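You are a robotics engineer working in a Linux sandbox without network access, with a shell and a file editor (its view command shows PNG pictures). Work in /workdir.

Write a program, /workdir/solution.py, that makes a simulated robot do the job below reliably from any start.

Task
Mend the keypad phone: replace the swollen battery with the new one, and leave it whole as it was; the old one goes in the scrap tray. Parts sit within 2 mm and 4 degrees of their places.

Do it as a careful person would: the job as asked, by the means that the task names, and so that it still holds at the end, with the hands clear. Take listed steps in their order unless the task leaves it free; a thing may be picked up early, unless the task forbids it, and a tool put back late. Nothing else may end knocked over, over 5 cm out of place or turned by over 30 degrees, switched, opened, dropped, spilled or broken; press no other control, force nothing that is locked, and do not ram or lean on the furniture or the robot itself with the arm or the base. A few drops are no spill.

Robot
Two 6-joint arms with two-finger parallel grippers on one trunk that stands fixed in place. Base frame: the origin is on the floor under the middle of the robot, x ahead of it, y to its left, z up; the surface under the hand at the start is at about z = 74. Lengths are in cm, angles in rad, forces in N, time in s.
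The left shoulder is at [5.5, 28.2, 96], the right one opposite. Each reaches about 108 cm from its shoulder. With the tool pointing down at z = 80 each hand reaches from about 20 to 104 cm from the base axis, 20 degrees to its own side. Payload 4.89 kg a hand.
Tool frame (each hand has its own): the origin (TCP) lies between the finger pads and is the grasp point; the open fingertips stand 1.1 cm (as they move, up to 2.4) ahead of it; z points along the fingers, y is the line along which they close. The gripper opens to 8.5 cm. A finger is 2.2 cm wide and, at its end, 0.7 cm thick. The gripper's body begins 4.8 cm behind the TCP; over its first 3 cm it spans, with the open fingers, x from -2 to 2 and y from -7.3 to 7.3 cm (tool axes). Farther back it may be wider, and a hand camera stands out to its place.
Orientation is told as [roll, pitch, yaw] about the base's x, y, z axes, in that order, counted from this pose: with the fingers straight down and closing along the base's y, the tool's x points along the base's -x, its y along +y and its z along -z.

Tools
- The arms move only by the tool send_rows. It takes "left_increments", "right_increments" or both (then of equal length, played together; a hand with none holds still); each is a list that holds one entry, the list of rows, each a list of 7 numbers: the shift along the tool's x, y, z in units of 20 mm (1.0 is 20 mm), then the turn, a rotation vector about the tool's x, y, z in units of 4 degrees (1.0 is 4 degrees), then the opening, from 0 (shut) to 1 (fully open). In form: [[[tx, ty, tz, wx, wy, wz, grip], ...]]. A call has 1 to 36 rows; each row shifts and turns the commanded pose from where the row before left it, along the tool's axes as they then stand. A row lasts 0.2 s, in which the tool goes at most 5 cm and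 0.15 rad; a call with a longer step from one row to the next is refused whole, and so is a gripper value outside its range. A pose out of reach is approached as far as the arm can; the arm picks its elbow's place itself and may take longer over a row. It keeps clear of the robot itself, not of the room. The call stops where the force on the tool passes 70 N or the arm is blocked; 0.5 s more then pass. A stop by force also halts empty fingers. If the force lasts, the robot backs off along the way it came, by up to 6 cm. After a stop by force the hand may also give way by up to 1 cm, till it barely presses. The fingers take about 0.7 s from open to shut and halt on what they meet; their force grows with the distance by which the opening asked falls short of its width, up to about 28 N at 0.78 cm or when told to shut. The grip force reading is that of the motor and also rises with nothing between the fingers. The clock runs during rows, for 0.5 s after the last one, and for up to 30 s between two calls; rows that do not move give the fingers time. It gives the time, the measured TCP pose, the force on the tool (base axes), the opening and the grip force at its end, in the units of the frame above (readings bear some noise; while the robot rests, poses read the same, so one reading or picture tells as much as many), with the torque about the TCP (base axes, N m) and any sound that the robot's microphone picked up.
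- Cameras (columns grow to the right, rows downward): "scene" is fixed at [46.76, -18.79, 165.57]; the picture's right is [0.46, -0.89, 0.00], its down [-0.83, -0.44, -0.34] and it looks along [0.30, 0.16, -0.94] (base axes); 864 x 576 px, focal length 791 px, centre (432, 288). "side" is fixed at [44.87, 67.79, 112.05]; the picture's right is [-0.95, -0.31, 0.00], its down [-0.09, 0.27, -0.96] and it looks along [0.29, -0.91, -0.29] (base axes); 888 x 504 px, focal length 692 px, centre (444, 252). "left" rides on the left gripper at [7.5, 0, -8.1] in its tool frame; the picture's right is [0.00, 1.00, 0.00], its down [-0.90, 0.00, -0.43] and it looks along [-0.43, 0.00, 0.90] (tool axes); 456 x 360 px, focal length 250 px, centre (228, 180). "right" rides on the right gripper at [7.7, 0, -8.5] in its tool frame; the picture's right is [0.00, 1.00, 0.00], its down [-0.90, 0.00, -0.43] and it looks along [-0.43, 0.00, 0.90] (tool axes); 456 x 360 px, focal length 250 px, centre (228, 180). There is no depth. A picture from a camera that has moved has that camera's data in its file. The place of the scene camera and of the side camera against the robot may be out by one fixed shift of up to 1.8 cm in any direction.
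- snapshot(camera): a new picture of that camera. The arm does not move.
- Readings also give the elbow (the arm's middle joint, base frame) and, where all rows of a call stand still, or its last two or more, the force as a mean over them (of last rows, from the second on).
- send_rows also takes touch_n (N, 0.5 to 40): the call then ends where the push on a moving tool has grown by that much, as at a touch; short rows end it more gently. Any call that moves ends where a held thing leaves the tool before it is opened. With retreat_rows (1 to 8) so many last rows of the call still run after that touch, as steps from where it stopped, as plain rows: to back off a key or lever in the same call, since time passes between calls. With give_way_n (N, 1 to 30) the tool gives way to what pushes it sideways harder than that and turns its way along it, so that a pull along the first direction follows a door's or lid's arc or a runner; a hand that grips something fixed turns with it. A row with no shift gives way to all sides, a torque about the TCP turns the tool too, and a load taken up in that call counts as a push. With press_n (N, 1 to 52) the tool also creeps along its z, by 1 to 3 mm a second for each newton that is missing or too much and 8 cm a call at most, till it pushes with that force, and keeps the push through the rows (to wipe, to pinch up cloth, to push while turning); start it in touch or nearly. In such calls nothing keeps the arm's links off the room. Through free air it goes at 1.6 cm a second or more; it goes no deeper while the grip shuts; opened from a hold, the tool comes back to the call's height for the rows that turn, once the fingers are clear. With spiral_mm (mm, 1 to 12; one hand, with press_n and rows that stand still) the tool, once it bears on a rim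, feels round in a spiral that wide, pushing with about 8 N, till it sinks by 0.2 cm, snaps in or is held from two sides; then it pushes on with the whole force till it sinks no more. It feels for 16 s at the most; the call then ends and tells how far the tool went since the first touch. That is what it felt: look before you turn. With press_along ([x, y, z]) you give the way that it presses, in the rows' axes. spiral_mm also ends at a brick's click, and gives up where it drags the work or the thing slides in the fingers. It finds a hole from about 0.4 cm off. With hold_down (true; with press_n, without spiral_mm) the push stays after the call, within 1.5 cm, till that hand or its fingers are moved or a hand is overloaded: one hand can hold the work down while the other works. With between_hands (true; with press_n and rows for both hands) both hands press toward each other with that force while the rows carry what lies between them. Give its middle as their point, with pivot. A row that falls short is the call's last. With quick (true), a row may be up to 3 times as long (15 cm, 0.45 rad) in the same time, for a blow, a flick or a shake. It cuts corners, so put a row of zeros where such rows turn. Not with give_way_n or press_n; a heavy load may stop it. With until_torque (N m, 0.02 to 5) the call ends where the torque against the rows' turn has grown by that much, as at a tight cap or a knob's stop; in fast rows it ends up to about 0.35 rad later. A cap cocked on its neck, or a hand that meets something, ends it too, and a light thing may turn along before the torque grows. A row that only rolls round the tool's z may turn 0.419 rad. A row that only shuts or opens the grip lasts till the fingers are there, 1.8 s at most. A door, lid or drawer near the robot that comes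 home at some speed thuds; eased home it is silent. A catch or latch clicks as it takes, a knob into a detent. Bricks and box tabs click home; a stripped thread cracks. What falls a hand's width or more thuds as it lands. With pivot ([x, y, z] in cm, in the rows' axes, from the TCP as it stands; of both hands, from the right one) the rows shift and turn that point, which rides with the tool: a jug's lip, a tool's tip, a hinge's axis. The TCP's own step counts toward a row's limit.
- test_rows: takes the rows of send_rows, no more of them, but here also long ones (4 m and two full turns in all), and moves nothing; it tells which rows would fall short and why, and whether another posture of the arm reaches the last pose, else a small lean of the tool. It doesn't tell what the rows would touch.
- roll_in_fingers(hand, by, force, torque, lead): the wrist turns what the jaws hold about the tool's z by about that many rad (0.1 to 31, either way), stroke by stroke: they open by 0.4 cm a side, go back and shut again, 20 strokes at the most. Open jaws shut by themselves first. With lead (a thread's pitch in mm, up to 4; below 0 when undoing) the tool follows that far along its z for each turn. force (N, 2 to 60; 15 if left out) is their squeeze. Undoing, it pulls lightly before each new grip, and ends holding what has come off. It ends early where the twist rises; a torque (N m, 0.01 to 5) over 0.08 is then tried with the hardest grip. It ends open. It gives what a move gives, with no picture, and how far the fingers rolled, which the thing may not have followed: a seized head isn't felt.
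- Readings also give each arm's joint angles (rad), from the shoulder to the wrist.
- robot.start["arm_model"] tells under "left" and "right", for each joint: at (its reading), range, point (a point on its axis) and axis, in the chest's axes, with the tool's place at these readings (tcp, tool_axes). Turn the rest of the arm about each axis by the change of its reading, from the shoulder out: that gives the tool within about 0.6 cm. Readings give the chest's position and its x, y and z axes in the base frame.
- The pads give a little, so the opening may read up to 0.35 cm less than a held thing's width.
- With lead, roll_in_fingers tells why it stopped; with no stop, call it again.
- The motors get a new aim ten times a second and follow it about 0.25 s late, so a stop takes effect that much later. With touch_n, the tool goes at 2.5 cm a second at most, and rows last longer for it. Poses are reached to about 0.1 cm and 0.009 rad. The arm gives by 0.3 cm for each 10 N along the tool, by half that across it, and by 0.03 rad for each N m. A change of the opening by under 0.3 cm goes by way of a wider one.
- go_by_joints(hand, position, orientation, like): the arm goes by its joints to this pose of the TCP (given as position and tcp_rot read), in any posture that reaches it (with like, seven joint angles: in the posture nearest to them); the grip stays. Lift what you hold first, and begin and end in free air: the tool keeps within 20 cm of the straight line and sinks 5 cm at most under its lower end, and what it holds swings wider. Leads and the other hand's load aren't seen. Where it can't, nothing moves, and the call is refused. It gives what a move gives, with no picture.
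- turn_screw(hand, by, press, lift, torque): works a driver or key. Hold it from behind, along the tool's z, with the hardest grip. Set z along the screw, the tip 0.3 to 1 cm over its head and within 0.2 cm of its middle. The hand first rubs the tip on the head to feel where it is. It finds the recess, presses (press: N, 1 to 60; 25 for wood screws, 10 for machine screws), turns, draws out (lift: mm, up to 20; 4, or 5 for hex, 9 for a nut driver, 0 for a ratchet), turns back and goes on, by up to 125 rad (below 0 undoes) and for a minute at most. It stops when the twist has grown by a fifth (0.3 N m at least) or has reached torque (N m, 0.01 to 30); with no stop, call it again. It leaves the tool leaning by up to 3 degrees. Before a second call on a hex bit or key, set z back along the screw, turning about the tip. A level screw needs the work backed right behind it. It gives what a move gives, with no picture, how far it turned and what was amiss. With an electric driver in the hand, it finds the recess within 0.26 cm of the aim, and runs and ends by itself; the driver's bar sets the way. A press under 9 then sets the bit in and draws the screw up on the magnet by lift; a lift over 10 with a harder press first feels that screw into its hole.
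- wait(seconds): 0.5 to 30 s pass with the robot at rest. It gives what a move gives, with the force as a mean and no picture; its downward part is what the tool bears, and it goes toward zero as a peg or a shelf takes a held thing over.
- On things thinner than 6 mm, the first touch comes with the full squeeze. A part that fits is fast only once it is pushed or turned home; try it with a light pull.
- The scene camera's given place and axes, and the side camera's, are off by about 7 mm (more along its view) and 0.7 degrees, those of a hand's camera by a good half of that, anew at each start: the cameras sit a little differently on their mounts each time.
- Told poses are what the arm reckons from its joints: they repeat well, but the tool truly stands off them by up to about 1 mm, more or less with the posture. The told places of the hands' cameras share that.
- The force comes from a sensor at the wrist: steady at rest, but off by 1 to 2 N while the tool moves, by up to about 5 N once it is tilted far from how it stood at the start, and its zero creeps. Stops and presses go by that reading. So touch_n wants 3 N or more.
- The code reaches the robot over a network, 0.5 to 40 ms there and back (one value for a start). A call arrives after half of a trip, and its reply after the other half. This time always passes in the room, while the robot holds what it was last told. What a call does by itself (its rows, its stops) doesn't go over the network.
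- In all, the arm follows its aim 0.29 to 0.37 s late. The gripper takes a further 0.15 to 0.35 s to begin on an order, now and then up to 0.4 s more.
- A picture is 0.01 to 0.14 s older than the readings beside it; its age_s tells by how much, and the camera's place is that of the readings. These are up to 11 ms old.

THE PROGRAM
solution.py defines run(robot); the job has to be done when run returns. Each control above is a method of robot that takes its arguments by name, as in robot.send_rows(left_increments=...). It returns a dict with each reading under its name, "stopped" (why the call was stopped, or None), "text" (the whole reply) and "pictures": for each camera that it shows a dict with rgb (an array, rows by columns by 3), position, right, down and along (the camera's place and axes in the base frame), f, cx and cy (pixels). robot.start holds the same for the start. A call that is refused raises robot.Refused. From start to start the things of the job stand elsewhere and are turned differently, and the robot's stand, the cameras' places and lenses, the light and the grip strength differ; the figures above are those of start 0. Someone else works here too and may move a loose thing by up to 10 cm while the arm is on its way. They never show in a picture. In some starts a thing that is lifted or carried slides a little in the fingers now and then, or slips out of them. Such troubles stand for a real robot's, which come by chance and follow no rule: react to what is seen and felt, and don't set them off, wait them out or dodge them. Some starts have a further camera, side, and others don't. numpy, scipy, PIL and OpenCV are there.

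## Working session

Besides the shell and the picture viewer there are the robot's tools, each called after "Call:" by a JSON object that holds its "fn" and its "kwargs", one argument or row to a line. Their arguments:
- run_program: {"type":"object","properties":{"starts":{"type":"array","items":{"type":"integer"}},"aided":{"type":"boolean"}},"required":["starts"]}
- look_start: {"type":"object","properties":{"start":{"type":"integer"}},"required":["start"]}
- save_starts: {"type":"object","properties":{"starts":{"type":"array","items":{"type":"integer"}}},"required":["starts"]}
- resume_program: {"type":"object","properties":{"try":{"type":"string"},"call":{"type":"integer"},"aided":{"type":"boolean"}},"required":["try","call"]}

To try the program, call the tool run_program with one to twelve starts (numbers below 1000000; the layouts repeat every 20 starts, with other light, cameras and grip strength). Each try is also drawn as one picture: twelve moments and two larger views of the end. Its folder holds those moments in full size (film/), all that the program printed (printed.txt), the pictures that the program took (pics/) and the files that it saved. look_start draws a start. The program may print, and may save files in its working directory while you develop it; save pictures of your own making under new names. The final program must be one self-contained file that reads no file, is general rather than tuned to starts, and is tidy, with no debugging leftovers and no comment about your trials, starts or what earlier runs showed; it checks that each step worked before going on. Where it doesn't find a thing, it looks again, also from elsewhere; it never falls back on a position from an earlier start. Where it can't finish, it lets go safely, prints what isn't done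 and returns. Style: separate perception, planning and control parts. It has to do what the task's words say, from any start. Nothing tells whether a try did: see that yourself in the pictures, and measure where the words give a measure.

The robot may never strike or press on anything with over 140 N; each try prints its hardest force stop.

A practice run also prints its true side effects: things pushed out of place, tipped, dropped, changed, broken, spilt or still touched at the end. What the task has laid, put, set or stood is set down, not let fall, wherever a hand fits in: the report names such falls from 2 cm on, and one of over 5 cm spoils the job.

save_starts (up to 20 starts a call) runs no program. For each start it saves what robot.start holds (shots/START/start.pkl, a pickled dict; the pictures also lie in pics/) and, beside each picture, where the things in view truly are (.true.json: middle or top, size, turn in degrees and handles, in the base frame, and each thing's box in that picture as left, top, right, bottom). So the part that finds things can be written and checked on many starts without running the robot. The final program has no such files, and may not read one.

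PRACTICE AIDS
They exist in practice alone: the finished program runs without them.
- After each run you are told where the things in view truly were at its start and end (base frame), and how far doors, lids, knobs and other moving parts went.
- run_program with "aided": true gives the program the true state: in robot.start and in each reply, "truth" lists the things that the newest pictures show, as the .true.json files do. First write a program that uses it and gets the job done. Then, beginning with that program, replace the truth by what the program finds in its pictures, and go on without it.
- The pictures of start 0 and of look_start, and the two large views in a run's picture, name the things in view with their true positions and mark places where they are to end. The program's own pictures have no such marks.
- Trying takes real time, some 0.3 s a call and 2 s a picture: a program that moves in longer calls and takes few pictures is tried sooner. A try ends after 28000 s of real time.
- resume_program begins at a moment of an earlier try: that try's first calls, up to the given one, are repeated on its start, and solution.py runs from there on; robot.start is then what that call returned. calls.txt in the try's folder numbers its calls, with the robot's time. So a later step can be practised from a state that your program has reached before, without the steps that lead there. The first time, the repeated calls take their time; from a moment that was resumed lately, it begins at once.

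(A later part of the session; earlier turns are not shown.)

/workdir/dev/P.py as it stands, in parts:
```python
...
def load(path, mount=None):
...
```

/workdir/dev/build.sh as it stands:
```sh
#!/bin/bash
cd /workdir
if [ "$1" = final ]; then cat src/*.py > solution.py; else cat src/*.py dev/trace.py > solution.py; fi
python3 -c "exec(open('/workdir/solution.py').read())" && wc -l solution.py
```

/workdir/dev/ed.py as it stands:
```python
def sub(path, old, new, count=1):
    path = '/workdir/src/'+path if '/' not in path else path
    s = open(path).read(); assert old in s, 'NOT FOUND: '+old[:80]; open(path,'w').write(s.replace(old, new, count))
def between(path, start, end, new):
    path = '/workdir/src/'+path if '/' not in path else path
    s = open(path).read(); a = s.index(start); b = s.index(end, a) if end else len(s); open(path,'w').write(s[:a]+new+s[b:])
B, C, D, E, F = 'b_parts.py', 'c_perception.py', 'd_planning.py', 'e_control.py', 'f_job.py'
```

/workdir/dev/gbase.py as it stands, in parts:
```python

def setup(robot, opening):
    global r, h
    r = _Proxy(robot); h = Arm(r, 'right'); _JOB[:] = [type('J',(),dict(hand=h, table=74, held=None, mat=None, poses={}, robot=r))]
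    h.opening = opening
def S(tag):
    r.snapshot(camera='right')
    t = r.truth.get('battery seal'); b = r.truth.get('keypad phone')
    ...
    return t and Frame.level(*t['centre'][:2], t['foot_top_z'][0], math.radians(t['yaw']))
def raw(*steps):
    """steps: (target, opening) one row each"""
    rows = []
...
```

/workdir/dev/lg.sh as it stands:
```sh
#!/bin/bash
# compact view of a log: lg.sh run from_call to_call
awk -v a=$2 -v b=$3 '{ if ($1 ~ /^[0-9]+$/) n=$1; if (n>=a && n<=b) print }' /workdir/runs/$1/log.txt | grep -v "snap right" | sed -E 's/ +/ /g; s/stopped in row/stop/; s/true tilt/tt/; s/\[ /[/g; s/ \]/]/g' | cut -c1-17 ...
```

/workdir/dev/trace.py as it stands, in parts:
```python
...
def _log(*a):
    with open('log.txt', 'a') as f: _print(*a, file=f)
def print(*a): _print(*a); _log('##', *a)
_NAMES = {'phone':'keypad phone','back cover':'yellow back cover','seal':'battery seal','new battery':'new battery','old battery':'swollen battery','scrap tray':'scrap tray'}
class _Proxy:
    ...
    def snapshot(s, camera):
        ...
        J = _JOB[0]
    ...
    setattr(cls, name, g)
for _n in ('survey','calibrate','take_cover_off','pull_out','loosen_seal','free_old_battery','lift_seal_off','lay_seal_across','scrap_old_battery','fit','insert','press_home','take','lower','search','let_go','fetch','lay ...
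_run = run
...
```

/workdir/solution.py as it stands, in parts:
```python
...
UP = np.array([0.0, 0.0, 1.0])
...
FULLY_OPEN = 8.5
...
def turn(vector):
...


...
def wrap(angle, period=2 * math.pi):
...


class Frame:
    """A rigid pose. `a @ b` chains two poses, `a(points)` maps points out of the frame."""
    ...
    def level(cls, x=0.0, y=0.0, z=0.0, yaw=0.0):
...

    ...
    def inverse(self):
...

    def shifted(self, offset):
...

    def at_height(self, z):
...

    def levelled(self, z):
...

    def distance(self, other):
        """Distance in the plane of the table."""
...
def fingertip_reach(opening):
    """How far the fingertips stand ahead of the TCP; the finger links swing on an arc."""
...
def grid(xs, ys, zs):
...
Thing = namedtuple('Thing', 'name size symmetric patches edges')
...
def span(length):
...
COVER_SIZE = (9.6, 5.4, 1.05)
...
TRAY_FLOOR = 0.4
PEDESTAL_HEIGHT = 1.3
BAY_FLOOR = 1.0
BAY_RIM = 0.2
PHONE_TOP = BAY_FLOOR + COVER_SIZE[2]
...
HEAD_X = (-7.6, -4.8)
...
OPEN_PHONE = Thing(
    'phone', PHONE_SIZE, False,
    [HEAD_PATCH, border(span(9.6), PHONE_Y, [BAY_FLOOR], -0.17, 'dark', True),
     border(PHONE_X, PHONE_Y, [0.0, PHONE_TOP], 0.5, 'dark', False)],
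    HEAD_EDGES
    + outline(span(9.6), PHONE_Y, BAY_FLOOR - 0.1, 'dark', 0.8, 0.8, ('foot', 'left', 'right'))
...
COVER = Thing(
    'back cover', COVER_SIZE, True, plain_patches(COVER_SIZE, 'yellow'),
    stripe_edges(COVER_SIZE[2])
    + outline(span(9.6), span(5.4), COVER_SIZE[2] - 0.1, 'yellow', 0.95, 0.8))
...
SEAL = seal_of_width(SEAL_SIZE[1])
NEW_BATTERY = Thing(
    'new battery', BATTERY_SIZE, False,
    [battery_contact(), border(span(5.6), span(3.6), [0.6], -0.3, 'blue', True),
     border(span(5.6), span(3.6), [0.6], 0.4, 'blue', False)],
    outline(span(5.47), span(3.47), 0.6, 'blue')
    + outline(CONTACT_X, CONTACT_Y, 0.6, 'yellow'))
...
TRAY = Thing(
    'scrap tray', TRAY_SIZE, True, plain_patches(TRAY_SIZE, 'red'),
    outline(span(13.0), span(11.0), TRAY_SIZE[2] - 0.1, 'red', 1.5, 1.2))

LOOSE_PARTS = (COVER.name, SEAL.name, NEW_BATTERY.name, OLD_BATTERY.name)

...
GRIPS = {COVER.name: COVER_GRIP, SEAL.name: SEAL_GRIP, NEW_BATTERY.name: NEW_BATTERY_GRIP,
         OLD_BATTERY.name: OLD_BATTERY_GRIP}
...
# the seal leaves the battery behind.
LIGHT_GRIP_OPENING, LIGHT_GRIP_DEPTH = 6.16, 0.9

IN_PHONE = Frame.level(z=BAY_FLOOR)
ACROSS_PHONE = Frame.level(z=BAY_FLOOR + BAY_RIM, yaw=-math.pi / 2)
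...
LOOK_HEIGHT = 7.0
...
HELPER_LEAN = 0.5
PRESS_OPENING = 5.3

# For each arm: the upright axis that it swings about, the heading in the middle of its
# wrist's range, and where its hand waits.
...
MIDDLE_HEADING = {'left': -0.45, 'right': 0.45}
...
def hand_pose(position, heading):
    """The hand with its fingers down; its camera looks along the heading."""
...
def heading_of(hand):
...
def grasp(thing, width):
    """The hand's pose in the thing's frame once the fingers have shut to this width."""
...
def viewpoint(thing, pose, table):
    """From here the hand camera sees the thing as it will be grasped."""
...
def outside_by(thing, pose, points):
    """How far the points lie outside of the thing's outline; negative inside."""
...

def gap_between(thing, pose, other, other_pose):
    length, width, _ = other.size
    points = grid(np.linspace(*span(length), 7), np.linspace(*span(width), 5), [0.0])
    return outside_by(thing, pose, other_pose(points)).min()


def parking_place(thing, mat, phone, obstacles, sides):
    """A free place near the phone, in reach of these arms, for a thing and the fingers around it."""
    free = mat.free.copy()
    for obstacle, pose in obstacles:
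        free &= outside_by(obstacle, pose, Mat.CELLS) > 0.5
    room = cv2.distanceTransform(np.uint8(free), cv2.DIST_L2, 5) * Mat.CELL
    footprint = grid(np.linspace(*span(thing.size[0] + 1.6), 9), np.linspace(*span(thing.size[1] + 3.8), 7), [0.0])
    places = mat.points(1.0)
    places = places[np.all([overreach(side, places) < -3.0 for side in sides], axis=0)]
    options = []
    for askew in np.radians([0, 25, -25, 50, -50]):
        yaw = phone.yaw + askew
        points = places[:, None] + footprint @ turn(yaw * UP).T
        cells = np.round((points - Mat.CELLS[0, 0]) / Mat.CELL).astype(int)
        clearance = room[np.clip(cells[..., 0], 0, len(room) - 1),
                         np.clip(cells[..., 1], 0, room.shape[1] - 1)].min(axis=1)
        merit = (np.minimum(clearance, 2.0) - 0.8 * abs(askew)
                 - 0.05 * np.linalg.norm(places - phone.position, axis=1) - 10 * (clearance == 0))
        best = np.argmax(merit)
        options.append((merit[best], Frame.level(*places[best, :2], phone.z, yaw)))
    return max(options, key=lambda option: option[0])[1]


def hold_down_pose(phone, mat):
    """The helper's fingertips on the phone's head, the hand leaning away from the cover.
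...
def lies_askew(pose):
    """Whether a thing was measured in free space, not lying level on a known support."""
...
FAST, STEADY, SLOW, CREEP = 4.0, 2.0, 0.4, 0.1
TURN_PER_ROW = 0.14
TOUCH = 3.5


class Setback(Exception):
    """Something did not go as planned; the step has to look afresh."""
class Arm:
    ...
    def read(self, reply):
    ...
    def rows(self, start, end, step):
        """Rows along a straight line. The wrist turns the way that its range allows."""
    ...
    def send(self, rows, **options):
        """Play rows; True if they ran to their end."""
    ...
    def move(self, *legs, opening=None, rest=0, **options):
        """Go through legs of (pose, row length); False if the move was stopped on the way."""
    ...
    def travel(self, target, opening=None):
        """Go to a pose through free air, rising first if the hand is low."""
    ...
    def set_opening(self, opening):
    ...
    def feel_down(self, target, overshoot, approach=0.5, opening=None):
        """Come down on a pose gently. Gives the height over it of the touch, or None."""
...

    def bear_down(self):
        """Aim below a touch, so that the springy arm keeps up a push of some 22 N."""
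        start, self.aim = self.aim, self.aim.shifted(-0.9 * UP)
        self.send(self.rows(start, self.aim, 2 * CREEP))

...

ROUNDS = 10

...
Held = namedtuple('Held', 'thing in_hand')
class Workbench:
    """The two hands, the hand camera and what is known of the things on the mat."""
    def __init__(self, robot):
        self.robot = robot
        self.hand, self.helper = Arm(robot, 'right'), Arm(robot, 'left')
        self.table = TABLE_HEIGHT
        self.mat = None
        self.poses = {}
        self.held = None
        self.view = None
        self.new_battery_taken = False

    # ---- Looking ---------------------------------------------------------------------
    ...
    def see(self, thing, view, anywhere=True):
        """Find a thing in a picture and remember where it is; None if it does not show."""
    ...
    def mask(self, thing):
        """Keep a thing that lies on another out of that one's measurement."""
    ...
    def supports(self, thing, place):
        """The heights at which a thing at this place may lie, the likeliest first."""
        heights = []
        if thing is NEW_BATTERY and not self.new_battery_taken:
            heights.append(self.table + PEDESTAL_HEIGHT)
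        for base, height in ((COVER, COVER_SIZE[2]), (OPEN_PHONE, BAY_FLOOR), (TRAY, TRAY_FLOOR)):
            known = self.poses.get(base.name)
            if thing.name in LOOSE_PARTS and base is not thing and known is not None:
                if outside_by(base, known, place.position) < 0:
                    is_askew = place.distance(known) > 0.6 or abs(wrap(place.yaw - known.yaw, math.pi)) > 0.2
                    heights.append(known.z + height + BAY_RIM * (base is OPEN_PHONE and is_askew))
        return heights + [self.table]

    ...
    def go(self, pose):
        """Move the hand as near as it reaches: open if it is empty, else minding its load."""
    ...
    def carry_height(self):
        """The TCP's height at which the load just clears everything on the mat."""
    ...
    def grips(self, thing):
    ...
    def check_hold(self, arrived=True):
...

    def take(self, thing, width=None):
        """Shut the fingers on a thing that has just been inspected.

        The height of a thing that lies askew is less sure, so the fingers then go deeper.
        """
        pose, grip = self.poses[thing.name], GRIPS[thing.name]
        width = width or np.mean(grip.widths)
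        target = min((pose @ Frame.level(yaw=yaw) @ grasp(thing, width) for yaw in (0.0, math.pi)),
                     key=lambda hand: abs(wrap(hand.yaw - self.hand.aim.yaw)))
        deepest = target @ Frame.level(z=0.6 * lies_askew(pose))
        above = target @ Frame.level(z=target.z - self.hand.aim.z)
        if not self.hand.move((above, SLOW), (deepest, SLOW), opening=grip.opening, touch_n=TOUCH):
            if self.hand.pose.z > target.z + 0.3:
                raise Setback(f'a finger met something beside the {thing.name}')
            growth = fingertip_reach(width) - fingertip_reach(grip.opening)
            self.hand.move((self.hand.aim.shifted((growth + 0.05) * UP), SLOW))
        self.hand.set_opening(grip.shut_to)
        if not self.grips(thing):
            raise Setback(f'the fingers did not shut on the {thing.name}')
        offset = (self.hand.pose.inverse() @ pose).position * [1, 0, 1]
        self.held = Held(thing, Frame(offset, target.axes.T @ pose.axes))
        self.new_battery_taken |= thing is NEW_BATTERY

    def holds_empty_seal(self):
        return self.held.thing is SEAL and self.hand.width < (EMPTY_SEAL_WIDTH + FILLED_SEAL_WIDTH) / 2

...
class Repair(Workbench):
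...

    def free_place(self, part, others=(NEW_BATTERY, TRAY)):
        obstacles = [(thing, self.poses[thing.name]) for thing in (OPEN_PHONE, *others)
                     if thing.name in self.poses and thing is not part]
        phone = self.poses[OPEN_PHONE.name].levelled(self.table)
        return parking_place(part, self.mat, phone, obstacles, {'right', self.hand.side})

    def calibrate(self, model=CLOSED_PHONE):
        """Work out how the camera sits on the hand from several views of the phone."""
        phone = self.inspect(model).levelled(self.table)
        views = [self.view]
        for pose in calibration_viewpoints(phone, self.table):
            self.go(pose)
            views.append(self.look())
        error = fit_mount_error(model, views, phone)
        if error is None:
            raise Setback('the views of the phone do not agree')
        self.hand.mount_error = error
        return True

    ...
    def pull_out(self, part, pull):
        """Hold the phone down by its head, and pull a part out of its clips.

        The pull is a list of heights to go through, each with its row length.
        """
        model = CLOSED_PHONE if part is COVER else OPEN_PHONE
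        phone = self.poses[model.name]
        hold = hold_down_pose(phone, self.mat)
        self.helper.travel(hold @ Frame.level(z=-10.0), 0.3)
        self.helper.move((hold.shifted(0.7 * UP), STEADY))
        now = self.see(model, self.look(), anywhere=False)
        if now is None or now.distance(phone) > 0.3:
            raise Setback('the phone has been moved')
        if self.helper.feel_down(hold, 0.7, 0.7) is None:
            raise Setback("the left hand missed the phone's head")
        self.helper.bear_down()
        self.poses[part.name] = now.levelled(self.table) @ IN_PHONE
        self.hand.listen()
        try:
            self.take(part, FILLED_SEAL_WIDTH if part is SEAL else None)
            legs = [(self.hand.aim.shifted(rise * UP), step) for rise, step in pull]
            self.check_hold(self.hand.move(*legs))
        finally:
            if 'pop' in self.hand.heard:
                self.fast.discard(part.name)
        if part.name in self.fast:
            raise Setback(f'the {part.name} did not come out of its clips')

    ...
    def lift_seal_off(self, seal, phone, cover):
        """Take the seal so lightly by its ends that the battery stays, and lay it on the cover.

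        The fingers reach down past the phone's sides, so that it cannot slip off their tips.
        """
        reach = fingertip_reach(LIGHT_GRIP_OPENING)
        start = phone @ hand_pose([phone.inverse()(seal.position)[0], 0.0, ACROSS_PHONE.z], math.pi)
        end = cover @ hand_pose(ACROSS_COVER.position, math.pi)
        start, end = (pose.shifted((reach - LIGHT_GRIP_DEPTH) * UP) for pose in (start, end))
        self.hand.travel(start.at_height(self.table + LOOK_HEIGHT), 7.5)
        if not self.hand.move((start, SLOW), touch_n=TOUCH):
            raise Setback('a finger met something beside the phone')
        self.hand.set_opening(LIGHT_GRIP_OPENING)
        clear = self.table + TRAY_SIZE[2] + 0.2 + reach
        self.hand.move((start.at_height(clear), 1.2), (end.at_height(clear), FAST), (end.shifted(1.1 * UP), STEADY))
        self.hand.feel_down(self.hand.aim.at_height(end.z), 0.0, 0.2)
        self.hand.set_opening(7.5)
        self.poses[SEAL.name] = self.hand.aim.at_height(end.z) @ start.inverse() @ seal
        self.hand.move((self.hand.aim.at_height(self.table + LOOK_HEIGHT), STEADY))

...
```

```bash
cd /workdir; cat > dev/g4.py <<'EOF'
def B(name='swollen battery'):
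    r.snapshot(camera='right'); t = r.truth[name]; return Frame.level(*t['centre'][:2], t['foot_top_z'][0], math.radians(t['yaw'])), t
def run(robot):
    setup(robot, 8.5)
    for name, top in (('swollen battery', 0.6), ('yellow back cover', 1.95)):
      for depth, way in ((0.05, (0, 3.0)), (0.15, (3.0, 0)), (0.3, (-3.0, 0))):
        if name != 'swollen battery' and depth == 0.05: h.move((hand_pose([61.0, -2.9, 81], 1.2), FAST))
        b, t = B(name)
        target = hand_pose(b.position + (top + fingertip_reach(0))*UP, heading_of(h.aim))
        h.move((target.at_height(81), STEADY), opening=0.3)
        ht = h.feel_down(target, 0.5, 0.8)
        s = h.aim.shifted(-depth*UP); e = s.shifted([*way, 0])
        h.send(h.rows(h.aim, s, CREEP) + h.rows(s, e, SLOW)); h.aim = e
        F = r.last['right_force']
        h.move((h.aim.at_height(81), 1.0), opening=0.3); h.set_opening(8.5)
        c, t = B(name)
        print(name, depth, 'touch', ht, 'F', F, 'moved', c.position - b.position, round(math.degrees(wrap(c.yaw-b.yaw))), r.truth.get('battery seal', {}).get('centre'))
EOF
cat src/*.py dev/trace.py dev/gbase.py dev/g4.py > solution.py
```

```text
(no output)
```

Call:
{"fn": "resume_program", "kwargs": {
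  "try": "061_start20",
  "call": 75,
  "aided": true
}}

```text
start 20: the program ran to its end; ended at 205 s after 43 calls; force stops 0; side effects: none; picture: runs/063_start20/film.png
truly, at the start (base frame, cm): keypad phone middle [70.4, -7.8, 75.0], turned -107.0 degrees; new battery middle [75.0, 8.5, 75.6], turned -95.0 degrees; yellow back cover middle [70.0, -9.2, 75.5], turned -107.0 degrees; scrap top [77.5, -27.0, 74.4], turned -90.0 degrees; scrap tray middle [77.5, -27.0, 75.2], turned -90.0 degrees; nose piece middle [61.2, 20.0, 75.6], turned -90.0 degrees; collet middle [67.5, 20.0, 75.1], turned -90.0 degrees; ball bearing middle [61.2, 27.0, 75.5], turned -90.0 degrees; chuck body middle [67.5, 27.0, 75.4], turned -90.0 degrees; grey parts board middle [71.0, 23.5, 75.4], turned -90.0 degrees; knurled chuck nut middle [74.0, 23.5, 75.3], turned -90.0 degrees; tool housing middle [80.5, 20.0, 79.0], turned -90.0 degrees; battery board middle [75.0, 8.5, 74.6], turned -95.0 degrees; winding rod middle [80.6, 26.9, 79.2], turned -90.0 degrees; leaflet middle [100.4, -19.2, 87.3], turned -104.0 degrees
truly, at the end (base frame, cm): keypad phone middle [70.5, -7.8, 75.0], turned -108.0 degrees; new battery middle [75.0, 8.5, 75.6], turned -95.0 degrees; battery seal middle [60.3, -3.1, 75.5], turned 169.0 degrees; yellow back cover middle [60.8, -0.5, 74.5], turned -107.0 degrees; swollen battery middle [75.0, -16.2, 74.3], turned 133.0 degrees; scrap top [77.5, -27.0, 74.4], turned -90.0 degrees; battery board middle [75.0, 8.5, 74.6], turned -95.0 degrees; nose piece middle [61.2, 20.0, 75.6], turned -90.0 degrees; collet middle [67.5, 20.0, 75.1], turned -90.0 degrees; grey parts board middle [71.0, 23.5, 75.4], turned -90.0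 degrees; knurled chuck nut middle [74.0, 23.5, 75.3], turned -90.0 degrees; ball bearing middle [61.2, 27.0, 75.5], turned -90.0 degrees; tool housing middle [80.5, 20.0, 79.0], turned -90.0 degrees; chuck body middle [67.5, 27.0, 75.4], turned -90.0 degrees; scrap tray middle [77.5, -27.0, 75.2], turned -90.0 degrees; winding rod middle [80.6, 26.9, 79.2], turned -90.0 degrees
swollen battery 0.05 touch 0.0010448719716720234 F [0.0, -0.3, 2.3] moved [0.  2.1 0. ] 0 None
swollen battery 0.15 touch -0.008955128028318882 F [-0.9, -0.1, 3.9] moved [2.5 0.1 0. ] -1 None
swollen battery 0.3 touch 0.0010448719716720234 F [2.1, 0.2, 6.2] moved [-2.5 -0.2  0. ] 0 None
yellow back cover 0.05 touch -0.08895512802831718 F [0.0, -0.4, 0.3] moved [-0.2  2.5  0. ] -1 [60.1, -2.8, 75.5]
yellow back cover 0.15 touch -0.07895512802832627 F [-1.8, 0.0, 3.5] moved [3. 0. 0.] 0 [63.3, -3.0, 75.5]
yellow back cover 0.3 touch -0.08895512802831718 F [1.9, 0.5, 6.0] moved [-3.  -0.1  0. ] 1 [60.3, -3.1, 75.5]
```

```bash
cd /workdir; python3 - <<'EOF'
import pickle,glob
for f in sorted(glob.glob('runs/059_start16/s*.pkl')):
    d=pickle.load(open(f,'rb'))
    if 'battery board' in d['truth']: print(f, d['truth']['battery board']); break
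print(d['truth'].get('scrap tray'))
import cv2, numpy as np
ims=[pickle.load(open(f'runs/059_start16/s{n}.pkl','rb'))['pic']['rgb'] for n in ('089','105')]+[pickle.load(open(f'runs/061_start20/s075.pkl','rb'))['pic']['rgb']]
cv2.imwrite('/tmp/v.png', np.hstack(ims)[...,::-1])
EOF
```

```text
runs/059_start16/s004.pkl {'name': 'battery board', 'centre': [78.6, 12.5, 74.6], 'size': [10.0, 9.0, 1.3], 'yaw': -58.0, 'tilt': 0, 'foot_top_z': [74.0, 75.3]}
{'name': 'scrap tray', 'centre': [77.5, -22.0, 75.2], 'size': [11.0, 13.0, 2.4], 'yaw': -90.0, 'tilt': 0, 'foot_top_z': [74.0, 76.4]}
```

View /tmp/v.png

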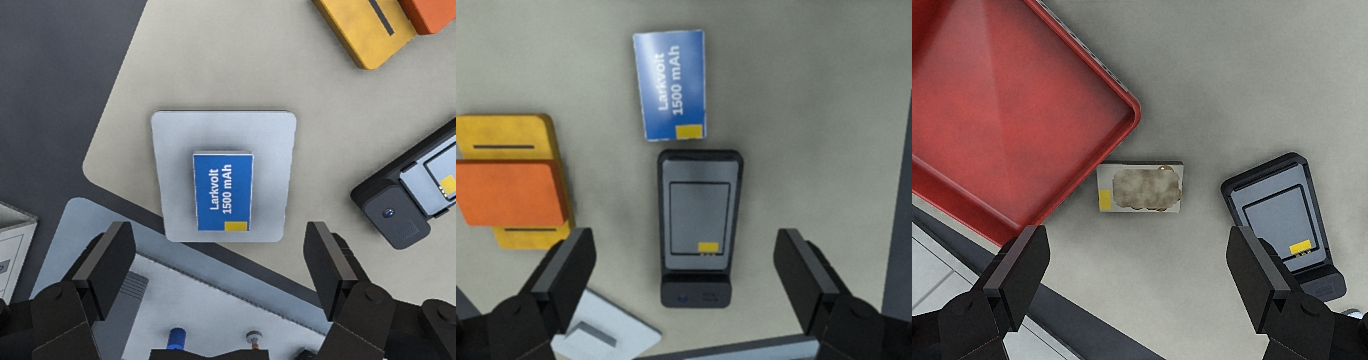

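```bash
cd /workdir; cat > /tmp/e1.py <<'EOF'
exec(open('/workdir/dev/ed.py').read())
sub(B, """LOOSE_PARTS = (""", """# Plain blocks that are never looked for, but can carry a part or be in a finger's way.
PEDESTAL = Thing('pedestal', (3.6, 2.0, PEDESTAL_HEIGHT), True, [], [])
PHONE_BAY = Thing('bay', (9.6, 5.4, BAY_FLOOR + BAY_RIM), True, [], [])
PHONE_HEAD = Thing('head', (2.8, 5.4, PHONE_TOP), True, [], [])

LOOSE_PARTS = (""")

between(D, "def gap_between(", "def parking_place(", '''def underside(thing, pose):
    length, width, _ = thing.size
    return pose(grid(np.linspace(*span(length), 7), np.linspace(*span(width), 5), [0.0]))


def gap_between(thing, pose, other, other_pose):
    return outside_by(thing, pose, underside(other, other_pose)).min()


def fingertips(hand, opening):
    """Points that outline the ends of both open fingers."""
    inner, outer = opening / 2, opening / 2 + 0.8
    return hand(grid(np.linspace(-1.1, 1.1, 5), (-outer, -inner, inner, outer), [fingertip_reach(opening)]))


def room_around(points, part, pose, obstacles):
    """How far points near a part stay from the obstacles that rise above its underside.

    What the part lies on is no obstacle, but the tray's wall is one from within, too.
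    """
    gaps = [10.0]
    for obstacle, place in obstacles:
        if outside_by(obstacle, place, pose.position) > 0:
            if place.z + obstacle.size[2] > underside(part, pose)[:, 2].min() + 0.3:
                gaps.append(outside_by(obstacle, place, points).min())
        elif obstacle is TRAY:
            gaps.append(-outside_by(obstacle, place, points).max() - 0.8)
    return min(gaps)


def slide_for_room(part, pose, fingers, obstacles, toward):
    """A short slide that gives the fingers room around a part and pushes it into nothing."""
    body = underside(part, pose)
    least = min(0.0, room_around(body, part, pose, obstacles)) - 0.15

    def merit(shift):
        is_jammed = any(room_around(body + share * shift, part, pose, obstacles) < least
                        for share in (0.3, 0.6, 1.0))
        return (min(room_around(fingers + shift, part, pose, obstacles), 1.2) - 10 * is_jammed
                - 0.1 * np.linalg.norm(shift) - 0.03 * pose.shifted(shift).distance(toward))

    return max((turn(angle * UP) @ [length, 0.0, 0.0] for length in (1.5, 2.5, 3.5)
                for angle in np.arange(0.0, 2 * math.pi, math.pi / 8)), key=merit)


''')
sub(D, """LIGHT_GRIP_OPENING, LIGHT_GRIP_DEPTH = 6.16, 0.9
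""", """LIGHT_GRIP_OPENING, LIGHT_GRIP_DEPTH = 6.16, 0.9
CLEAR_OF_SEAL_OPENING = 7.5
""")

sub(E, '''    def bear_down(self):
        """Aim below a touch, so that the springy arm keeps up a push of some 22 N."""
        start, self.aim = self.aim, self.aim.shifted(-0.9 * UP)
''', '''    def bear_down(self, force):
        """Aim below a touch, so that the springy arm keeps up a push."""
        start, self.aim = self.aim, self.aim.shifted(-force / STIFFNESS * UP)
''')
sub(E, """TOUCH = 3.5
""", """TOUCH = 3.5
STIFFNESS = 24.0
""")
sub(F, "self.helper.bear_down()", "self.helper.bear_down(21.5)")
sub(F, "ROUNDS = 10", "ROUNDS = 14")
sub(F, "        self.new_battery_taken = False\n", "        self.missed = None\n")
sub(F, """        if thing is NEW_BATTERY and not self.new_battery_taken:
            heights.append(self.table + PEDESTAL_HEIGHT)
        for base, height in ((COVER, COVER_SIZE[2]), (OPEN_PHONE, BAY_FLOOR), (TRAY, TRAY_FLOOR)):
""", """        if thing is NEW_BATTERY and PEDESTAL.name not in self.poses:
            heights.append(self.table + PEDESTAL_HEIGHT)
        for base, height in ((COVER, COVER_SIZE[2]), (OPEN_PHONE, BAY_FLOOR), (TRAY, TRAY_FLOOR),
                             (PEDESTAL, PEDESTAL_HEIGHT)):
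""")
between(F, "    def take(self, thing, width=None):", "    def holds_empty_seal", '''    def known(self, *things):
        return [(thing, self.poses[thing.name]) for thing in things if thing.name in self.poses]

    def free_place(self, part, others=(NEW_BATTERY, TRAY)):
        obstacles = self.known(*(thing for thing in (OPEN_PHONE, *others) if thing is not part))
        phone = self.poses[OPEN_PHONE.name].levelled(self.table)
        return parking_place(part, self.mat, phone, obstacles, {'right', self.hand.side})

    def obstacles(self):
        phone = self.poses[OPEN_PHONE.name]
        return [(PHONE_BAY, phone), (PHONE_HEAD, phone @ Frame.level(np.mean(HEAD_X))),
                *self.known(TRAY, PEDESTAL, COVER, SEAL, NEW_BATTERY)]

    def make_room(self, part, fingers):
        """If the fingers have no room around a part, or have just missed it there, slide it."""
        pose, missed, self.missed = self.poses[part.name], self.missed, None
        was_missed = missed is not None and missed.distance(pose) < 1.0
        if not was_missed and room_around(fingers, part, pose, self.obstacles()) > 0:
            return
        self.mask(part)
        for thing in (OPEN_PHONE, TRAY):
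            self.see(thing, self.view)
        shift = slide_for_room(part, pose, fingers, self.obstacles(), self.free_place(part))
        top = hand_pose(pose(part.size[2] * UP) + fingertip_reach(0.0) * UP, heading_of(self.hand.aim))
        self.hand.travel(top.at_height(self.table + LOOK_HEIGHT), SHUT_OPENING)
        if self.hand.feel_down(top, 1.0, 1.0) is not None:
            self.hand.bear_down(5.0)
            self.hand.move((self.hand.aim.shifted(shift), SLOW), touch_n=10.0)
            self.poses[part.name] = pose.shifted(0.8 * shift)
        raise Setback(f'the {part.name} had to be slid to where the fingers have room')

    def grasp_on(self, thing, width=None):
        """Of the two ways to take a thing, the one that turns the hand less."""
        relative = grasp(thing, width or np.mean(GRIPS[thing.name].widths))
        return min((self.poses[thing.name] @ Frame.level(yaw=yaw) @ relative for yaw in (0.0, math.pi)),
                   key=lambda hand: abs(wrap(hand.yaw - self.hand.aim.yaw)))

    def take(self, thing, width=None):
        """Shut the fingers on a thing that has just been inspected.

        The height of a thing that lies askew is less sure, so the fingers then go deeper.
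        """
        pose, grip = self.poses[thing.name], GRIPS[thing.name]
        target = self.grasp_on(thing, width)
        if self.helper.is_aside:
            self.make_room(thing, fingertips(target, grip.opening))
        deepest = target @ Frame.level(z=0.6 * lies_askew(pose))
        above = target @ Frame.level(z=target.z - self.hand.aim.z)
        if not self.hand.move((above, SLOW), (deepest, SLOW), opening=grip.opening, touch_n=TOUCH):
            if self.hand.pose.z > target.z + 0.3:
                self.missed = pose
                raise Setback(f'a finger met something beside the {thing.name}')
            growth = fingertip_reach(width or np.mean(grip.widths)) - fingertip_reach(grip.opening)
            self.hand.move((self.hand.aim.shifted((growth + 0.05) * UP), SLOW))
        self.hand.set_opening(grip.shut_to)
        if not self.grips(thing):
            self.missed = pose
            raise Setback(f'the fingers did not shut on the {thing.name}')
        offset = (self.hand.pose.inverse() @ pose).position * [1, 0, 1]
        self.held = Held(thing, Frame(offset, target.axes.T @ pose.axes))
        if thing is NEW_BATTERY:
            self.poses.setdefault(PEDESTAL.name, pose.levelled(pose.z - PEDESTAL_HEIGHT))

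''')
between(F, """    def free_place(self, part, others=(NEW_BATTERY, TRAY)):
        obstacles = [(thing""", "    def calibrate(", "")
sub(D, "PRESS_OPENING = 5.3\n", "PRESS_OPENING = 5.3\nSHUT_OPENING = 0.3\n")
sub(F, """        hold = hold_down_pose(phone, self.mat)
        self.helper.travel(hold @ Frame.level(z=-10.0), 0.3)
""", """        self.make_room(part, fingertips(self.grasp_on(part), GRIPS[part.name].opening))
        self.go(viewpoint(part, phone @ Frame.level(1.0), self.table))
        hold = hold_down_pose(phone, self.mat)
        self.helper.travel(hold @ Frame.level(z=-10.0), SHUT_OPENING)
""")
sub(F, """        self.hand.travel(start.at_height(self.table + LOOK_HEIGHT), 7.5)
        if not self.hand.move((start, SLOW), touch_n=TOUCH):
""", """        self.make_room(SEAL, fingertips(start, CLEAR_OF_SEAL_OPENING))
        self.hand.travel(start.at_height(self.table + LOOK_HEIGHT), CLEAR_OF_SEAL_OPENING)
        if not self.hand.move((start, SLOW), touch_n=TOUCH):
            self.missed = seal
""")
sub(F, "self.hand.set_opening(7.5)", "self.hand.set_opening(CLEAR_OF_SEAL_OPENING)")
sub('/workdir/dev/trace.py', "'lay_out'): _logged", "'lay_out'): _logged")
EOF
python3 /tmp/e1.py && dev/build.sh
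cat > dev/inject.py <<'EOF'


# ---------------- slip injection (development only) ----------------
ROUNDS = 60
_BUDGET = dict(BUDGET)
_PATH = {}
_go = Workbench.go
_rng = []
def _inj_go(self, pose):
    if self.held and _BUDGET.get(self.held.thing.name, 0) > 0 and self.helper.is_aside and self.hand.side == 'right':
        thing = self.held.thing; name = thing.name
        if not _rng: _rng.append(np.random.default_rng(int(self.robot.start['pictures']['scene']['rgb'].sum()) + SEED))
        rng = _rng[0]
        if name not in _PATH and self.hand.aim.distance(pose) > 5: _PATH[name] = (self.hand.aim, pose)
        if name in _PATH and self.hand.aim.tilt < 0.02:
            _BUDGET[name] -= 1
            a, b = _PATH[name]; f = rng.uniform(0.05, 0.95)
            ha, hb = (wrap(heading_of(p) - MIDDLE_HEADING['right']) for p in (a, b))
            p = hand_pose(a.position + f*(b.position - a.position) + rng.normal(size=3)*0.5, ha + f*(hb - ha) + MIDDLE_HEADING['right'] + rng.normal()*0.15).at_height(self.carry_height())
            _go(self, p)
            _log(f'## INJECT {name} f={f:.2f}')
            self.hand.set_opening(FULLY_OPEN if thing is SEAL else self.hand.width + 0.8)
            self.check_hold(False)
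    _go(self, pose)
Workbench.go = _inj_go
EOF
cat > dev/inj.sh <<'EOF'
#!/bin/bash
# inj.sh seed old new seal cover
cd /workdir
( cat src/*.py dev/trace.py; echo "SEED=$1; BUDGET={'old battery':$2,'new battery':$3,'seal':$4,'back cover':$5}"; cat dev/inject.py ) > solution.py
python3 -c "exec(open('/workdir/solution.py').read())"
EOF
chmod +x dev/inj.sh; sed -i 's/^def print(\*a): _print(\*a); _log/def print(*a): (_print(*a) if "again" not in str(a[0]) else 0); _log/' dev/trace.py; dev/build.sh
```

```text
1606 solution.py
1606 solution.py
```

Call:
{"fn": "run_program", "kwargs": {
  "starts": [20,28],
  "aided": true
}}

```text
start 20: the program ran to its end; ended at 402 s after 248 calls; force stops 0; side effects: none; picture: runs/064_start20/film.png
truly, at the start (base frame, cm): keypad phone middle [70.4, -7.8, 75.0], turned -107.0 degrees; new battery middle [75.0, 8.5, 75.6], turned -95.0 degrees; yellow back cover middle [70.0, -9.2, 75.5], turned -107.0 degrees; scrap top [77.5, -27.0, 74.4], turned -90.0 degrees; scrap tray middle [77.5, -27.0, 75.2], turned -90.0 degrees; nose piece middle [61.2, 20.0, 75.6], turned -90.0 degrees; collet middle [67.5, 20.0, 75.1], turned -90.0 degrees; ball bearing middle [61.2, 27.0, 75.5], turned -90.0 degrees; chuck body middle [67.5, 27.0, 75.4], turned -90.0 degrees; grey parts board middle [71.0, 23.5, 75.4], turned -90.0 degrees; knurled chuck nut middle [74.0, 23.5, 75.3], turned -90.0 degrees; tool housing middle [80.5, 20.0, 79.0], turned -90.0 degrees; battery board middle [75.0, 8.5, 74.6], turned -95.0 degrees; winding rod middle [80.6, 26.9, 79.2], turned -90.0 degrees; leaflet middle [100.4, -19.2, 87.3], turned -104.0 degrees
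truly, at the end (base frame, cm): keypad phone middle [70.7, -7.6, 75.0], turned -109.0 degrees; new battery middle [70.2, -8.9, 75.3], turned -108.0 degrees; yellow back cover middle [70.2, -8.9, 75.5], turned -109.0 degrees; swollen battery middle [78.0, -27.1, 74.7], turned 90.0 degrees; scrap top [77.5, -27.0, 74.4], turned -90.0 degrees; grey parts board middle [71.0, 53.5, 74.6], turned -90.0 degrees; ball bearing middle [61.2, 27.0, 75.5], turned -90.0 degrees; scrap tray middle [77.5, -27.0, 75.2], turned -90.0 degrees; chuck body middle [67.5, 27.0, 75.4], turned -90.0 degrees; gearbox middle [80.5, 50.0, 76.6], turned -90.0 degrees; nose piece middle [61.2, 20.0, 75.6], turned -90.0 degrees
The phone has its new battery and is closed; the old one is in the scrap tray.

start 28: the program ran to its end; ended at 251 s after 141 calls; force stops 0; side effects: none; picture: runs/064_start28/film.png
truly, at the start (base frame, cm): keypad phone middle [70.9, 12.1, 75.0], turned -62.0 degrees; new battery middle [65.3, 27.0, 75.6], turned -71.0 degrees; yellow back cover middle [71.6, 10.9, 75.5], turned -62.0 degrees; scrap top [72.5, -7.0, 74.4], turned -90.0 degrees; tool housing middle [75.5, 40.0, 79.0], turned -90.0 degrees; nose piece middle [56.2, 40.0, 75.6], turned -90.0 degrees; battery board middle [65.3, 27.0, 74.6], turned -71.0 degrees; knurled chuck nut middle [69.0, 43.5, 75.3], turned -90.0 degrees; grey parts board middle [66.0, 43.5, 75.4], turned -90.0 degrees; winding rod middle [75.6, 46.9, 79.2], turned -90.0 degrees; chuck body middle [62.5, 47.0, 75.4], turned -90.0 degrees; ball bearing middle [56.2, 47.0, 75.5], turned -90.0 degrees; scrap tray middle [72.5, -7.0, 75.2], turned -90.0 degrees; leaflet middle [93.4, 58.5,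 87.3], turned -90.0 degrees
truly, at the end (base frame, cm): keypad phone middle [71.1, 12.5, 75.0], turned -62.0 degrees; new battery middle [71.7, 11.2, 75.3], turned -62.0 degrees; yellow back cover middle [71.7, 11.2, 75.5], turned -62.0 degrees; swollen battery middle [72.5, -6.9, 74.7], turned -90.0 degrees; scrap top [72.5, -7.0, 74.4], turned -90.0 degrees; ball bearing middle [56.2, 47.0, 75.5], turned -90.0 degrees; nose piece middle [56.2, 40.0, 75.6], turned -90.0 degrees; chuck body middle [62.5, 47.0, 75.4], turned -90.0 degrees; collet middle [62.5, 40.0, 75.1], turned -90.0 degrees; grey parts board middle [66.0, 43.5, 75.4], turned -90.0 degrees; knurled chuck nut middle [69.0, 43.5, 75.3], turned -90.0 degrees; cleaned phone frame middle [76.0, -52.3, 75.7], turned -90.0 degrees; winding rod middle [75.6, 46.9, 79.2], turned -90.0 degrees; tool housing middle [75.5, 40.0, 79.0], turned -90.0 degrees; grey parts board middle [66.0, 73.5, 74.6], turned -90.0 degrees; battery board middle [65.3, 27.0, 74.6], turned -71.0 degrees
The phone has its new battery and is closed; the old one is in the scrap tray.
```

```bash
cd /workdir; python3 dev/sm.py 064
```

```text
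064_start20 COV <pop> -0.00 COV LOO <pop> FREE across FREE liftoff !left@61 FREE liftoff FREE SCRAP !left@82 [@83 the old battery slipped from the fingers.] SCRAP [@92 the old battery had to be slid to where the fingers have room.] SCRAP [@101 the old battery had to be slid to where the fingers have room.] SCRAP [@110 the old battery had to be slid to where the fingers have room.] SCRAP [@119 the old battery had to be slid to where the fingers have room.] SCRAP [@128 the old battery had to be slid to where the fingers have room.] SCRAP [@137 the old battery had to be slid to where the fingers have room.] SCRAP [@146 the old battery had to be slid to where the fingers have room.] SCRAP [@155 the old battery had to be slid to where the fingers have room.] SCRAP [@164 the old battery had to be slid to where the fingers have room.] SCRAP [@173 the old battery had to be slid to where the fingers have room.] SCRAP 0.40 SCRAP NB !left@193 [@194 the new battery slipped from the fingers.] NB layout 0.35 NB 0.08 NB SE 0.44 SE press <snap | stopped> SE BC <snap | stopped> 0.03 BC
064_start28 COV <pop> 0.03 COV LOO <pop> FREE across FREE liftoff !left@60 FREE SCRAP 0.01 SCRAP NB fetch layout 0.03 NB 0.17 NB SE 0.61 SE press <snap | stopped> SE BC <snap | stopped> 0.02 BC
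```

```bash
cd /workdir; dev/lg.sh 064_start20 56 64 | cut -c1-170; echo ...; dev/lg.sh 064_start20 82 102 | cut -c1-170; grep "find old battery" runs/064_start20/log.txt | cut -c1-130 | tail -n 16;  dev/lg.sh 064_start28 57 66 | cut -c1-170
```

```text
 56 [105.6] r n=2 p=[70.24 -9.11 80.97] F=[0.2 0.1 -0.5] w=8.53 gf=0.1 
 find seal: [70.27 -9.12 75.19] yaw 161.7 tilt 0.0 ERR [-0.1 0.09 -0.01] -0.3 tt 0 q=[1.0]
 find phone: [70.3 -9.11 73.99] yaw -108.3 tilt 0.0 ERR [0.06 0.05 -0.01] -0.3 tt 0 q=[1.0]
 find back cover: [61.35 -0.93 73.99] yaw -107.6 tilt 0.0 ERR [0.11 0.09 -0.01] +0.4 tt 0 q=[1.0]
lift_seal_off
 58 [109.1] r n=13 p=[70.25 -9.16 80.97] F=[0.4 0. 0.5] w=7.52 gf=0.1 
 59 [112.3] r n=13 touch_n p=[70.28 -9.12 76.12] F=[0. -0.1 0.] w=7.52 gf=0.0 
 60 [114.5] r n=1 p=[70.27 -9.11 76.13] F=[-0.3 0.1 0.3] w=6.31 gf=1.9 
 61 [115.5] r n=7 p=[70.29 -9.08 76.89] F=[-0.1 -0.3 -0.2] w=7.56 gf=0.6 stop 3 the held thing left the tool; the commanded pose is now the measured one
 62 [117.0] r n=4 touch_n p=[70.28 -9.11 75.98] F=[0.4 0.2 0.4] w=6.2 gf=0.2 
 63 [118.0] r n=1 p=[70.28 -9.1 75.98] F=[-0.2 0.2 -0.4] w=7.48 gf=0.1 
 64 [119.3] r n=3 p=[70.28 -9.09 80.98] F=[0.1 0. -0.5] w=7.48 gf=0.1 
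free_old_battery
...
 82 [148.5] r n=13 p=[75.13 -18.5 79.03] F=[0.1 -0.3 -0.3] w=0.0 gf=18.8 stop 9 the held thing left the tool; the commanded pose is now the measured one
 83 [149.4] r n=1 p=[75.09 -18.37 79.06] F=[-0.1 0.7 -0.3] w=0.0 gf=18.6 
## Trying again: the old battery slipped from the fingers.
let_go
 84 [150.3] r n=1 p=[75.1 -18.37 80.97] F=[-0.1 0.4 -0.3] w=0.0 gf=18.9 
scrap_old_battery
 85 [151.3] r n=2 p=[75.08 -18.29 80.99] F=[0.3 0.2 0.2] w=8.53 gf=0.1 
 find old battery: [72.18 -12.7 75.13] yaw 148.2 tilt 15.4 ERR [-0.06 0.32 1.13] +0.2 tt 19 q=[0.0, 0.0, 0.0, 0.0, 0.0, 1.0]
 87 [153.0] r n=4 p=[72.13 -12.7 80.99] F=[0.2 0.1 0.2] w=8.53 gf=0.0 
 find old battery: [72.46 -12.54 73.99] yaw 151.9 tilt 0.0 ERR [-0.21 0.04 -0.01] +3.9 tt 19 q=[1.0]
 find scrap tray: [77.39 -27.12 73.99] yaw -0.5 tilt 0.0 ERR [0.12 -0.11 -0.01] -0.5 tt 0 q=[0.86, 0.86, 0.0, 0.0, 0.86]
take old battery
 find phone: [70.3 -9.11 73.99] yaw -108.2 tilt 0.0 ERR [0.07 0.05 -0.01] -0.2 tt 0 q=[0.99]
 find scrap tray: [77.39 -27.12 73.99] yaw -0.5 tilt 0.0 ERR [0.12 -0.11 -0.01] -0.5 tt 0 q=[0.86, 0.86, 0.0, 0.0, 0.86]
 89 [154.6] r n=2 p=[72.43 -12.51 81.02] F=[-0.3 0. 0.] w=0.32 gf=0.0 
 90 [157.0] r n=28 touch_n p=[72.48 -12.51 78.39] F=[0. 0.3 1.3] w=0.32 gf=0.1 stop 10 TOUCH
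 91 [158.1] r n=2 p=[72.48 -12.52 78.37] F=[-1. -0.7 4.5] w=0.32 gf=0.2 
 92 [160.6] r n=9 touch_n p=[75.63 -13.87 78.17] F=[-0.3 0.3 0.1] w=0.32 gf=0.1 
## Trying again: the old battery had to be slid to where the fingers have room.
let_go
 93 [161.6] r n=2 p=[75.66 -13.87 80.99] F=[0.1 0.4 -0.5] w=0.32 gf=0.0 
scrap_old_battery
 94 [163.4] r n=2 p=[75.04 -13.6 81.02] F=[0.2 0.3 0.] w=8.53 gf=0.0 
 find old battery: [72.4 -12.49 73.99] yaw 150.9 tilt 0.0 ERR [-0.04 0.07 -0.01] +2.9 tt 19 q=[1.0]
 96 [164.6] r n=2 p=[72.4 -12.5 80.99] F=[-0.1 0.3 0.2] w=8.53 gf=0.1 
 find old battery: [72.44 -12.52 73.99] yaw 152.4 tilt 0.0 ERR [-0.1 0.08 -0.01] +4.4 tt 19 q=[1.0]
 find scrap tray: None (true [77.5, -27.0, 75.2] -90.0 t0) q=[0.0, 0.0, 0.0, 0.0, 0.0, 0.0, 0.0, 0.0, 0.0, 0.0, 0.0, 0.0, 0.0, 0.0, 0.0, 0.0, 0.0]
take old battery
 find phone: [70.29 -9.09 73.99] yaw -108.1 tilt 0.0 ERR [0.05 0.04 -0.01] -0.1 tt 0 q=[0.97]
 find scrap tray: None (true [77.5, -27.0, 75.2] -90.0 t0) q=[0.0, 0.0, 0.0, 0.0, 0.0, 0.0, 0.0, 0.0, 0.0, 0.0, 0.0, 0.0, 0.0, 0.0, 0.0, 0.0, 0.0]
 98 [167.5] r n=2 p=[72.4 -12.51 80.97] F=[0.5 0. 0.5] w=0.2 gf=0.1 
 99 [169.9] r n=28 touch_n p=[72.45 -12.52 78.37] F=[-0.1 0.5 1.1] w=0.2 gf=0.1 stop 9 TOUCH
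 100 [171.0] r n=2 p=[72.46 -12.53 78.37] F=[-0.5 0.1 4.6] w=0.2 gf=0.1 
 101 [173.5] r n=9 touch_n p=[75.69 -13.92 78.15] F=[-0.1 0.4 -0.1] w=0.24 gf=0.0 
## Trying again: the old battery had to be slid to where the fingers have room.
let_go
 102 [174.5] r n=2 p=[75.7 -13.89 81.] F=[-0.3 0.3 -0.5] w=0.2 gf=0.1 
scrap_old_battery
      find old battery: [ 72.46 -12.51  73.99] yaw 152.4 tilt 0.0  ERR [-0.11  0.06 -0.01] +3.4 true tilt 19 q=[0.0, 0.0, 0.0, 1.0
      find old battery: [ 72.44 -12.47  73.99] yaw 151.8 tilt 0.0  ERR [-0.07  0.03 -0.01] +2.8 true tilt 19 q=[1.0]
      find old battery: [ 72.48 -12.51  73.99] yaw 152.4 tilt 0.0  ERR [-0.13  0.05 -0.01] +3.4 true tilt 19 q=[1.0]
      find old battery: [ 72.43 -12.42  73.99] yaw 151.9 tilt 0.0  ERR [-0.04 -0.   -0.01] +2.9 true tilt 19 q=[1.0]
      find old battery: [ 72.26 -12.55  75.09] yaw 149.0 tilt 15.8  ERR [0.04 0.2  1.09] +0.0 true tilt 19 q=[0.0, 0.0, 0.0, 0.0, 
      find old battery: [ 71.99 -12.65  75.35] yaw 146.9 tilt 18.7  ERR [0.04 0.33 1.35] -0.1 true tilt 20 q=[0.0, 0.0, 0.0, 0.0, 
      find old battery: [ 72.07 -12.61  75.23] yaw 147.4 tilt 17.5  ERR [0.   0.24 1.23] +0.4 true tilt 20 q=[0.0, 0.0, 0.0, 0.0, 
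      find old battery: [ 71.94 -12.75  75.43] yaw 145.8 tilt 19.6  ERR [0.08 0.35 1.43] -0.2 true tilt 20 q=[0.0, 0.0, 0.0, 0.0, 
      find old battery: [ 72.03 -12.71  75.23] yaw 146.9 tilt 17.3  ERR [0.02 0.27 1.23] +0.9 true tilt 20 q=[0.0, 0.0, 0.0, 0.0, 
      find old battery: [ 71.94 -12.74  75.4 ] yaw 145.2 tilt 19.0  ERR [0.08 0.35 1.4 ] +0.2 true tilt 20 q=[0.0, 0.0, 0.0, 0.0, 
      find old battery: [ 72.   -12.71  75.39] yaw 144.7 tilt 18.6  ERR [0.05 0.28 1.39] -0.3 true tilt 20 q=[0.0, 0.0, 0.0, 0.0, 
      find old battery: [ 72.02 -12.66  75.3 ] yaw 143.0 tilt 19.0  ERR [0.05 0.23 1.3 ] -1.0 true tilt 20 q=[0.0, 0.0, 0.0, 0.0, 
      find old battery: [ 72.07 -12.67  75.07] yaw 145.1 tilt 16.4  ERR [0.   0.21 1.07] +1.1 true tilt 20 q=[0.0, 0.0, 0.0, 0.0, 
      find old battery: [ 71.96 -12.71  75.33] yaw 143.5 tilt 18.9  ERR [0.07 0.31 1.33] -0.5 true tilt 20 q=[0.0, 0.0, 0.0, 0.0, 
      find old battery: [ 71.9  -12.79  75.45] yaw 143.8 tilt 18.5  ERR [0.07 0.41 1.45] -0.2 true tilt 20 q=[0.0, 0.0, 0.0, 0.0, 
      find old battery: [ 78.04 -27.17  74.39] yaw 89.6 tilt 0.0  ERR [-0.07 -0.04 -0.01] -0.4 true tilt 0 q=[1.0]
 find seal: [71.68 11.51 75.21] yaw -152.0 tilt 0.0 ERR [-0.12 -0.06 0.01] -0.0 tt 0 q=[0.81, 1.0, 0.81, 0.81, 0.81]
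 find phone: [71.72 11.52 74.01] yaw -61.6 tilt 0.0 ERR [-0.1 0.13 0.01] +0.4 tt 0 q=[1.0]
 find back cover: [62.13 6.08 74.01] yaw -62.2 tilt 0.0 ERR [-0.06 0.06 0.01] -0.2 tt 0 q=[1.0]
lift_seal_off
 58 [102.7] r n=13 p=[71.71 11.56 80.93] F=[0.4 0.1 -0.5] w=7.52 gf=0.0 
 59 [106.0] r n=13 touch_n p=[71.75 11.55 76.08] F=[0.3 -0.3 -0.3] w=7.52 gf=0.2 
 60 [108.2] r n=1 p=[71.73 11.52 76.1] F=[0.4 -0.3 -0.3] w=6.29 gf=3.0 stop 1 the held thing left the tool; the commanded pose is now the measured one
 61 [110.1] r n=6 p=[62.13 6.06 77.16] F=[0.5 0.1 -0.3] w=6.2 gf=0.3 
 62 [111.8] r n=5 touch_n p=[62.1 6.04 76.03] F=[0.5 -0.3 0.1] w=6.2 gf=0.5 
 63 [113.0] r n=1 p=[62.1 6.04 76.03] F=[0.5 0.1 -0.3] w=7.52 gf=0.0 
 64 [114.3] r n=3 p=[62.07 6.06 80.99] F=[0.4 0. -0.5] w=7.52 gf=0.0 
free_old_battery
 65 [120.0] r n=25 p=[71.76 11.44 80.93] F=[0.3 0.1 -0.5] w=8.53 gf=0.2 
 find old battery: [71.69 11.53 75.21] yaw -151.8 tilt 0.0 ERR [-0.05 -0.12 0.01] +0.2 tt 0 q=[1.0]
 find seal: [62.19 6.15 75.06] yaw -151.9 tilt 0.0 ERR [-0.15 -0.08 0.06] +0.1 tt 0 q=[0.97]
scrap_old_battery
```

```bash
cd /workdir; cat > dev/g4.py <<'EOF'
def B(name='swollen battery'):
    r.snapshot(camera='right'); t = r.truth[name]; return Frame.level(*t['centre'][:2], t['foot_top_z'][0], math.radians(t['yaw'])), t
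def run(robot):
    setup(robot, 8.5)
    name = 'swollen battery'
    for force, step, way in ((4, 0.25, (3.2, -1.35)), (4, 0.25, (2.5, 0)), (5, 0.4, (-2.5, -1))):
        b, t = B(name); ph = r.truth['keypad phone']
        target = hand_pose(b.position + (0.6 + fingertip_reach(0))*UP, heading_of(h.aim))
        h.move((target.at_height(81), STEADY), opening=0.3)
        ht = h.feel_down(target, 0.5, 0.8)
        s = h.aim; e = s.shifted([*way, 0])
        h.send([[0.0]*6]*2 + h.rows(s, e, step), press_n=force); h.aim = h.pose
        F = r.last['right_force']; z = h.pose.z; print(r.last['text'].split('chest axes')[-1].split('\n')[1:-1], r.last['stopped'])
        h.move((h.aim.at_height(81), 1.0), opening=0.3); h.set_opening(8.5)
        c, t2 = B(name)
        print(force, 'touch', ht, 'F', F, z, 'moved', c.position - b.position, round(math.degrees(wrap(c.yaw-b.yaw))), t['tilt'], t2['tilt'], ph['centre'], r.truth['keypad phone']['centre'])
EOF
cat src/*.py dev/trace.py dev/gbase.py dev/g4.py > solution.py
```

```text
(no output)
```

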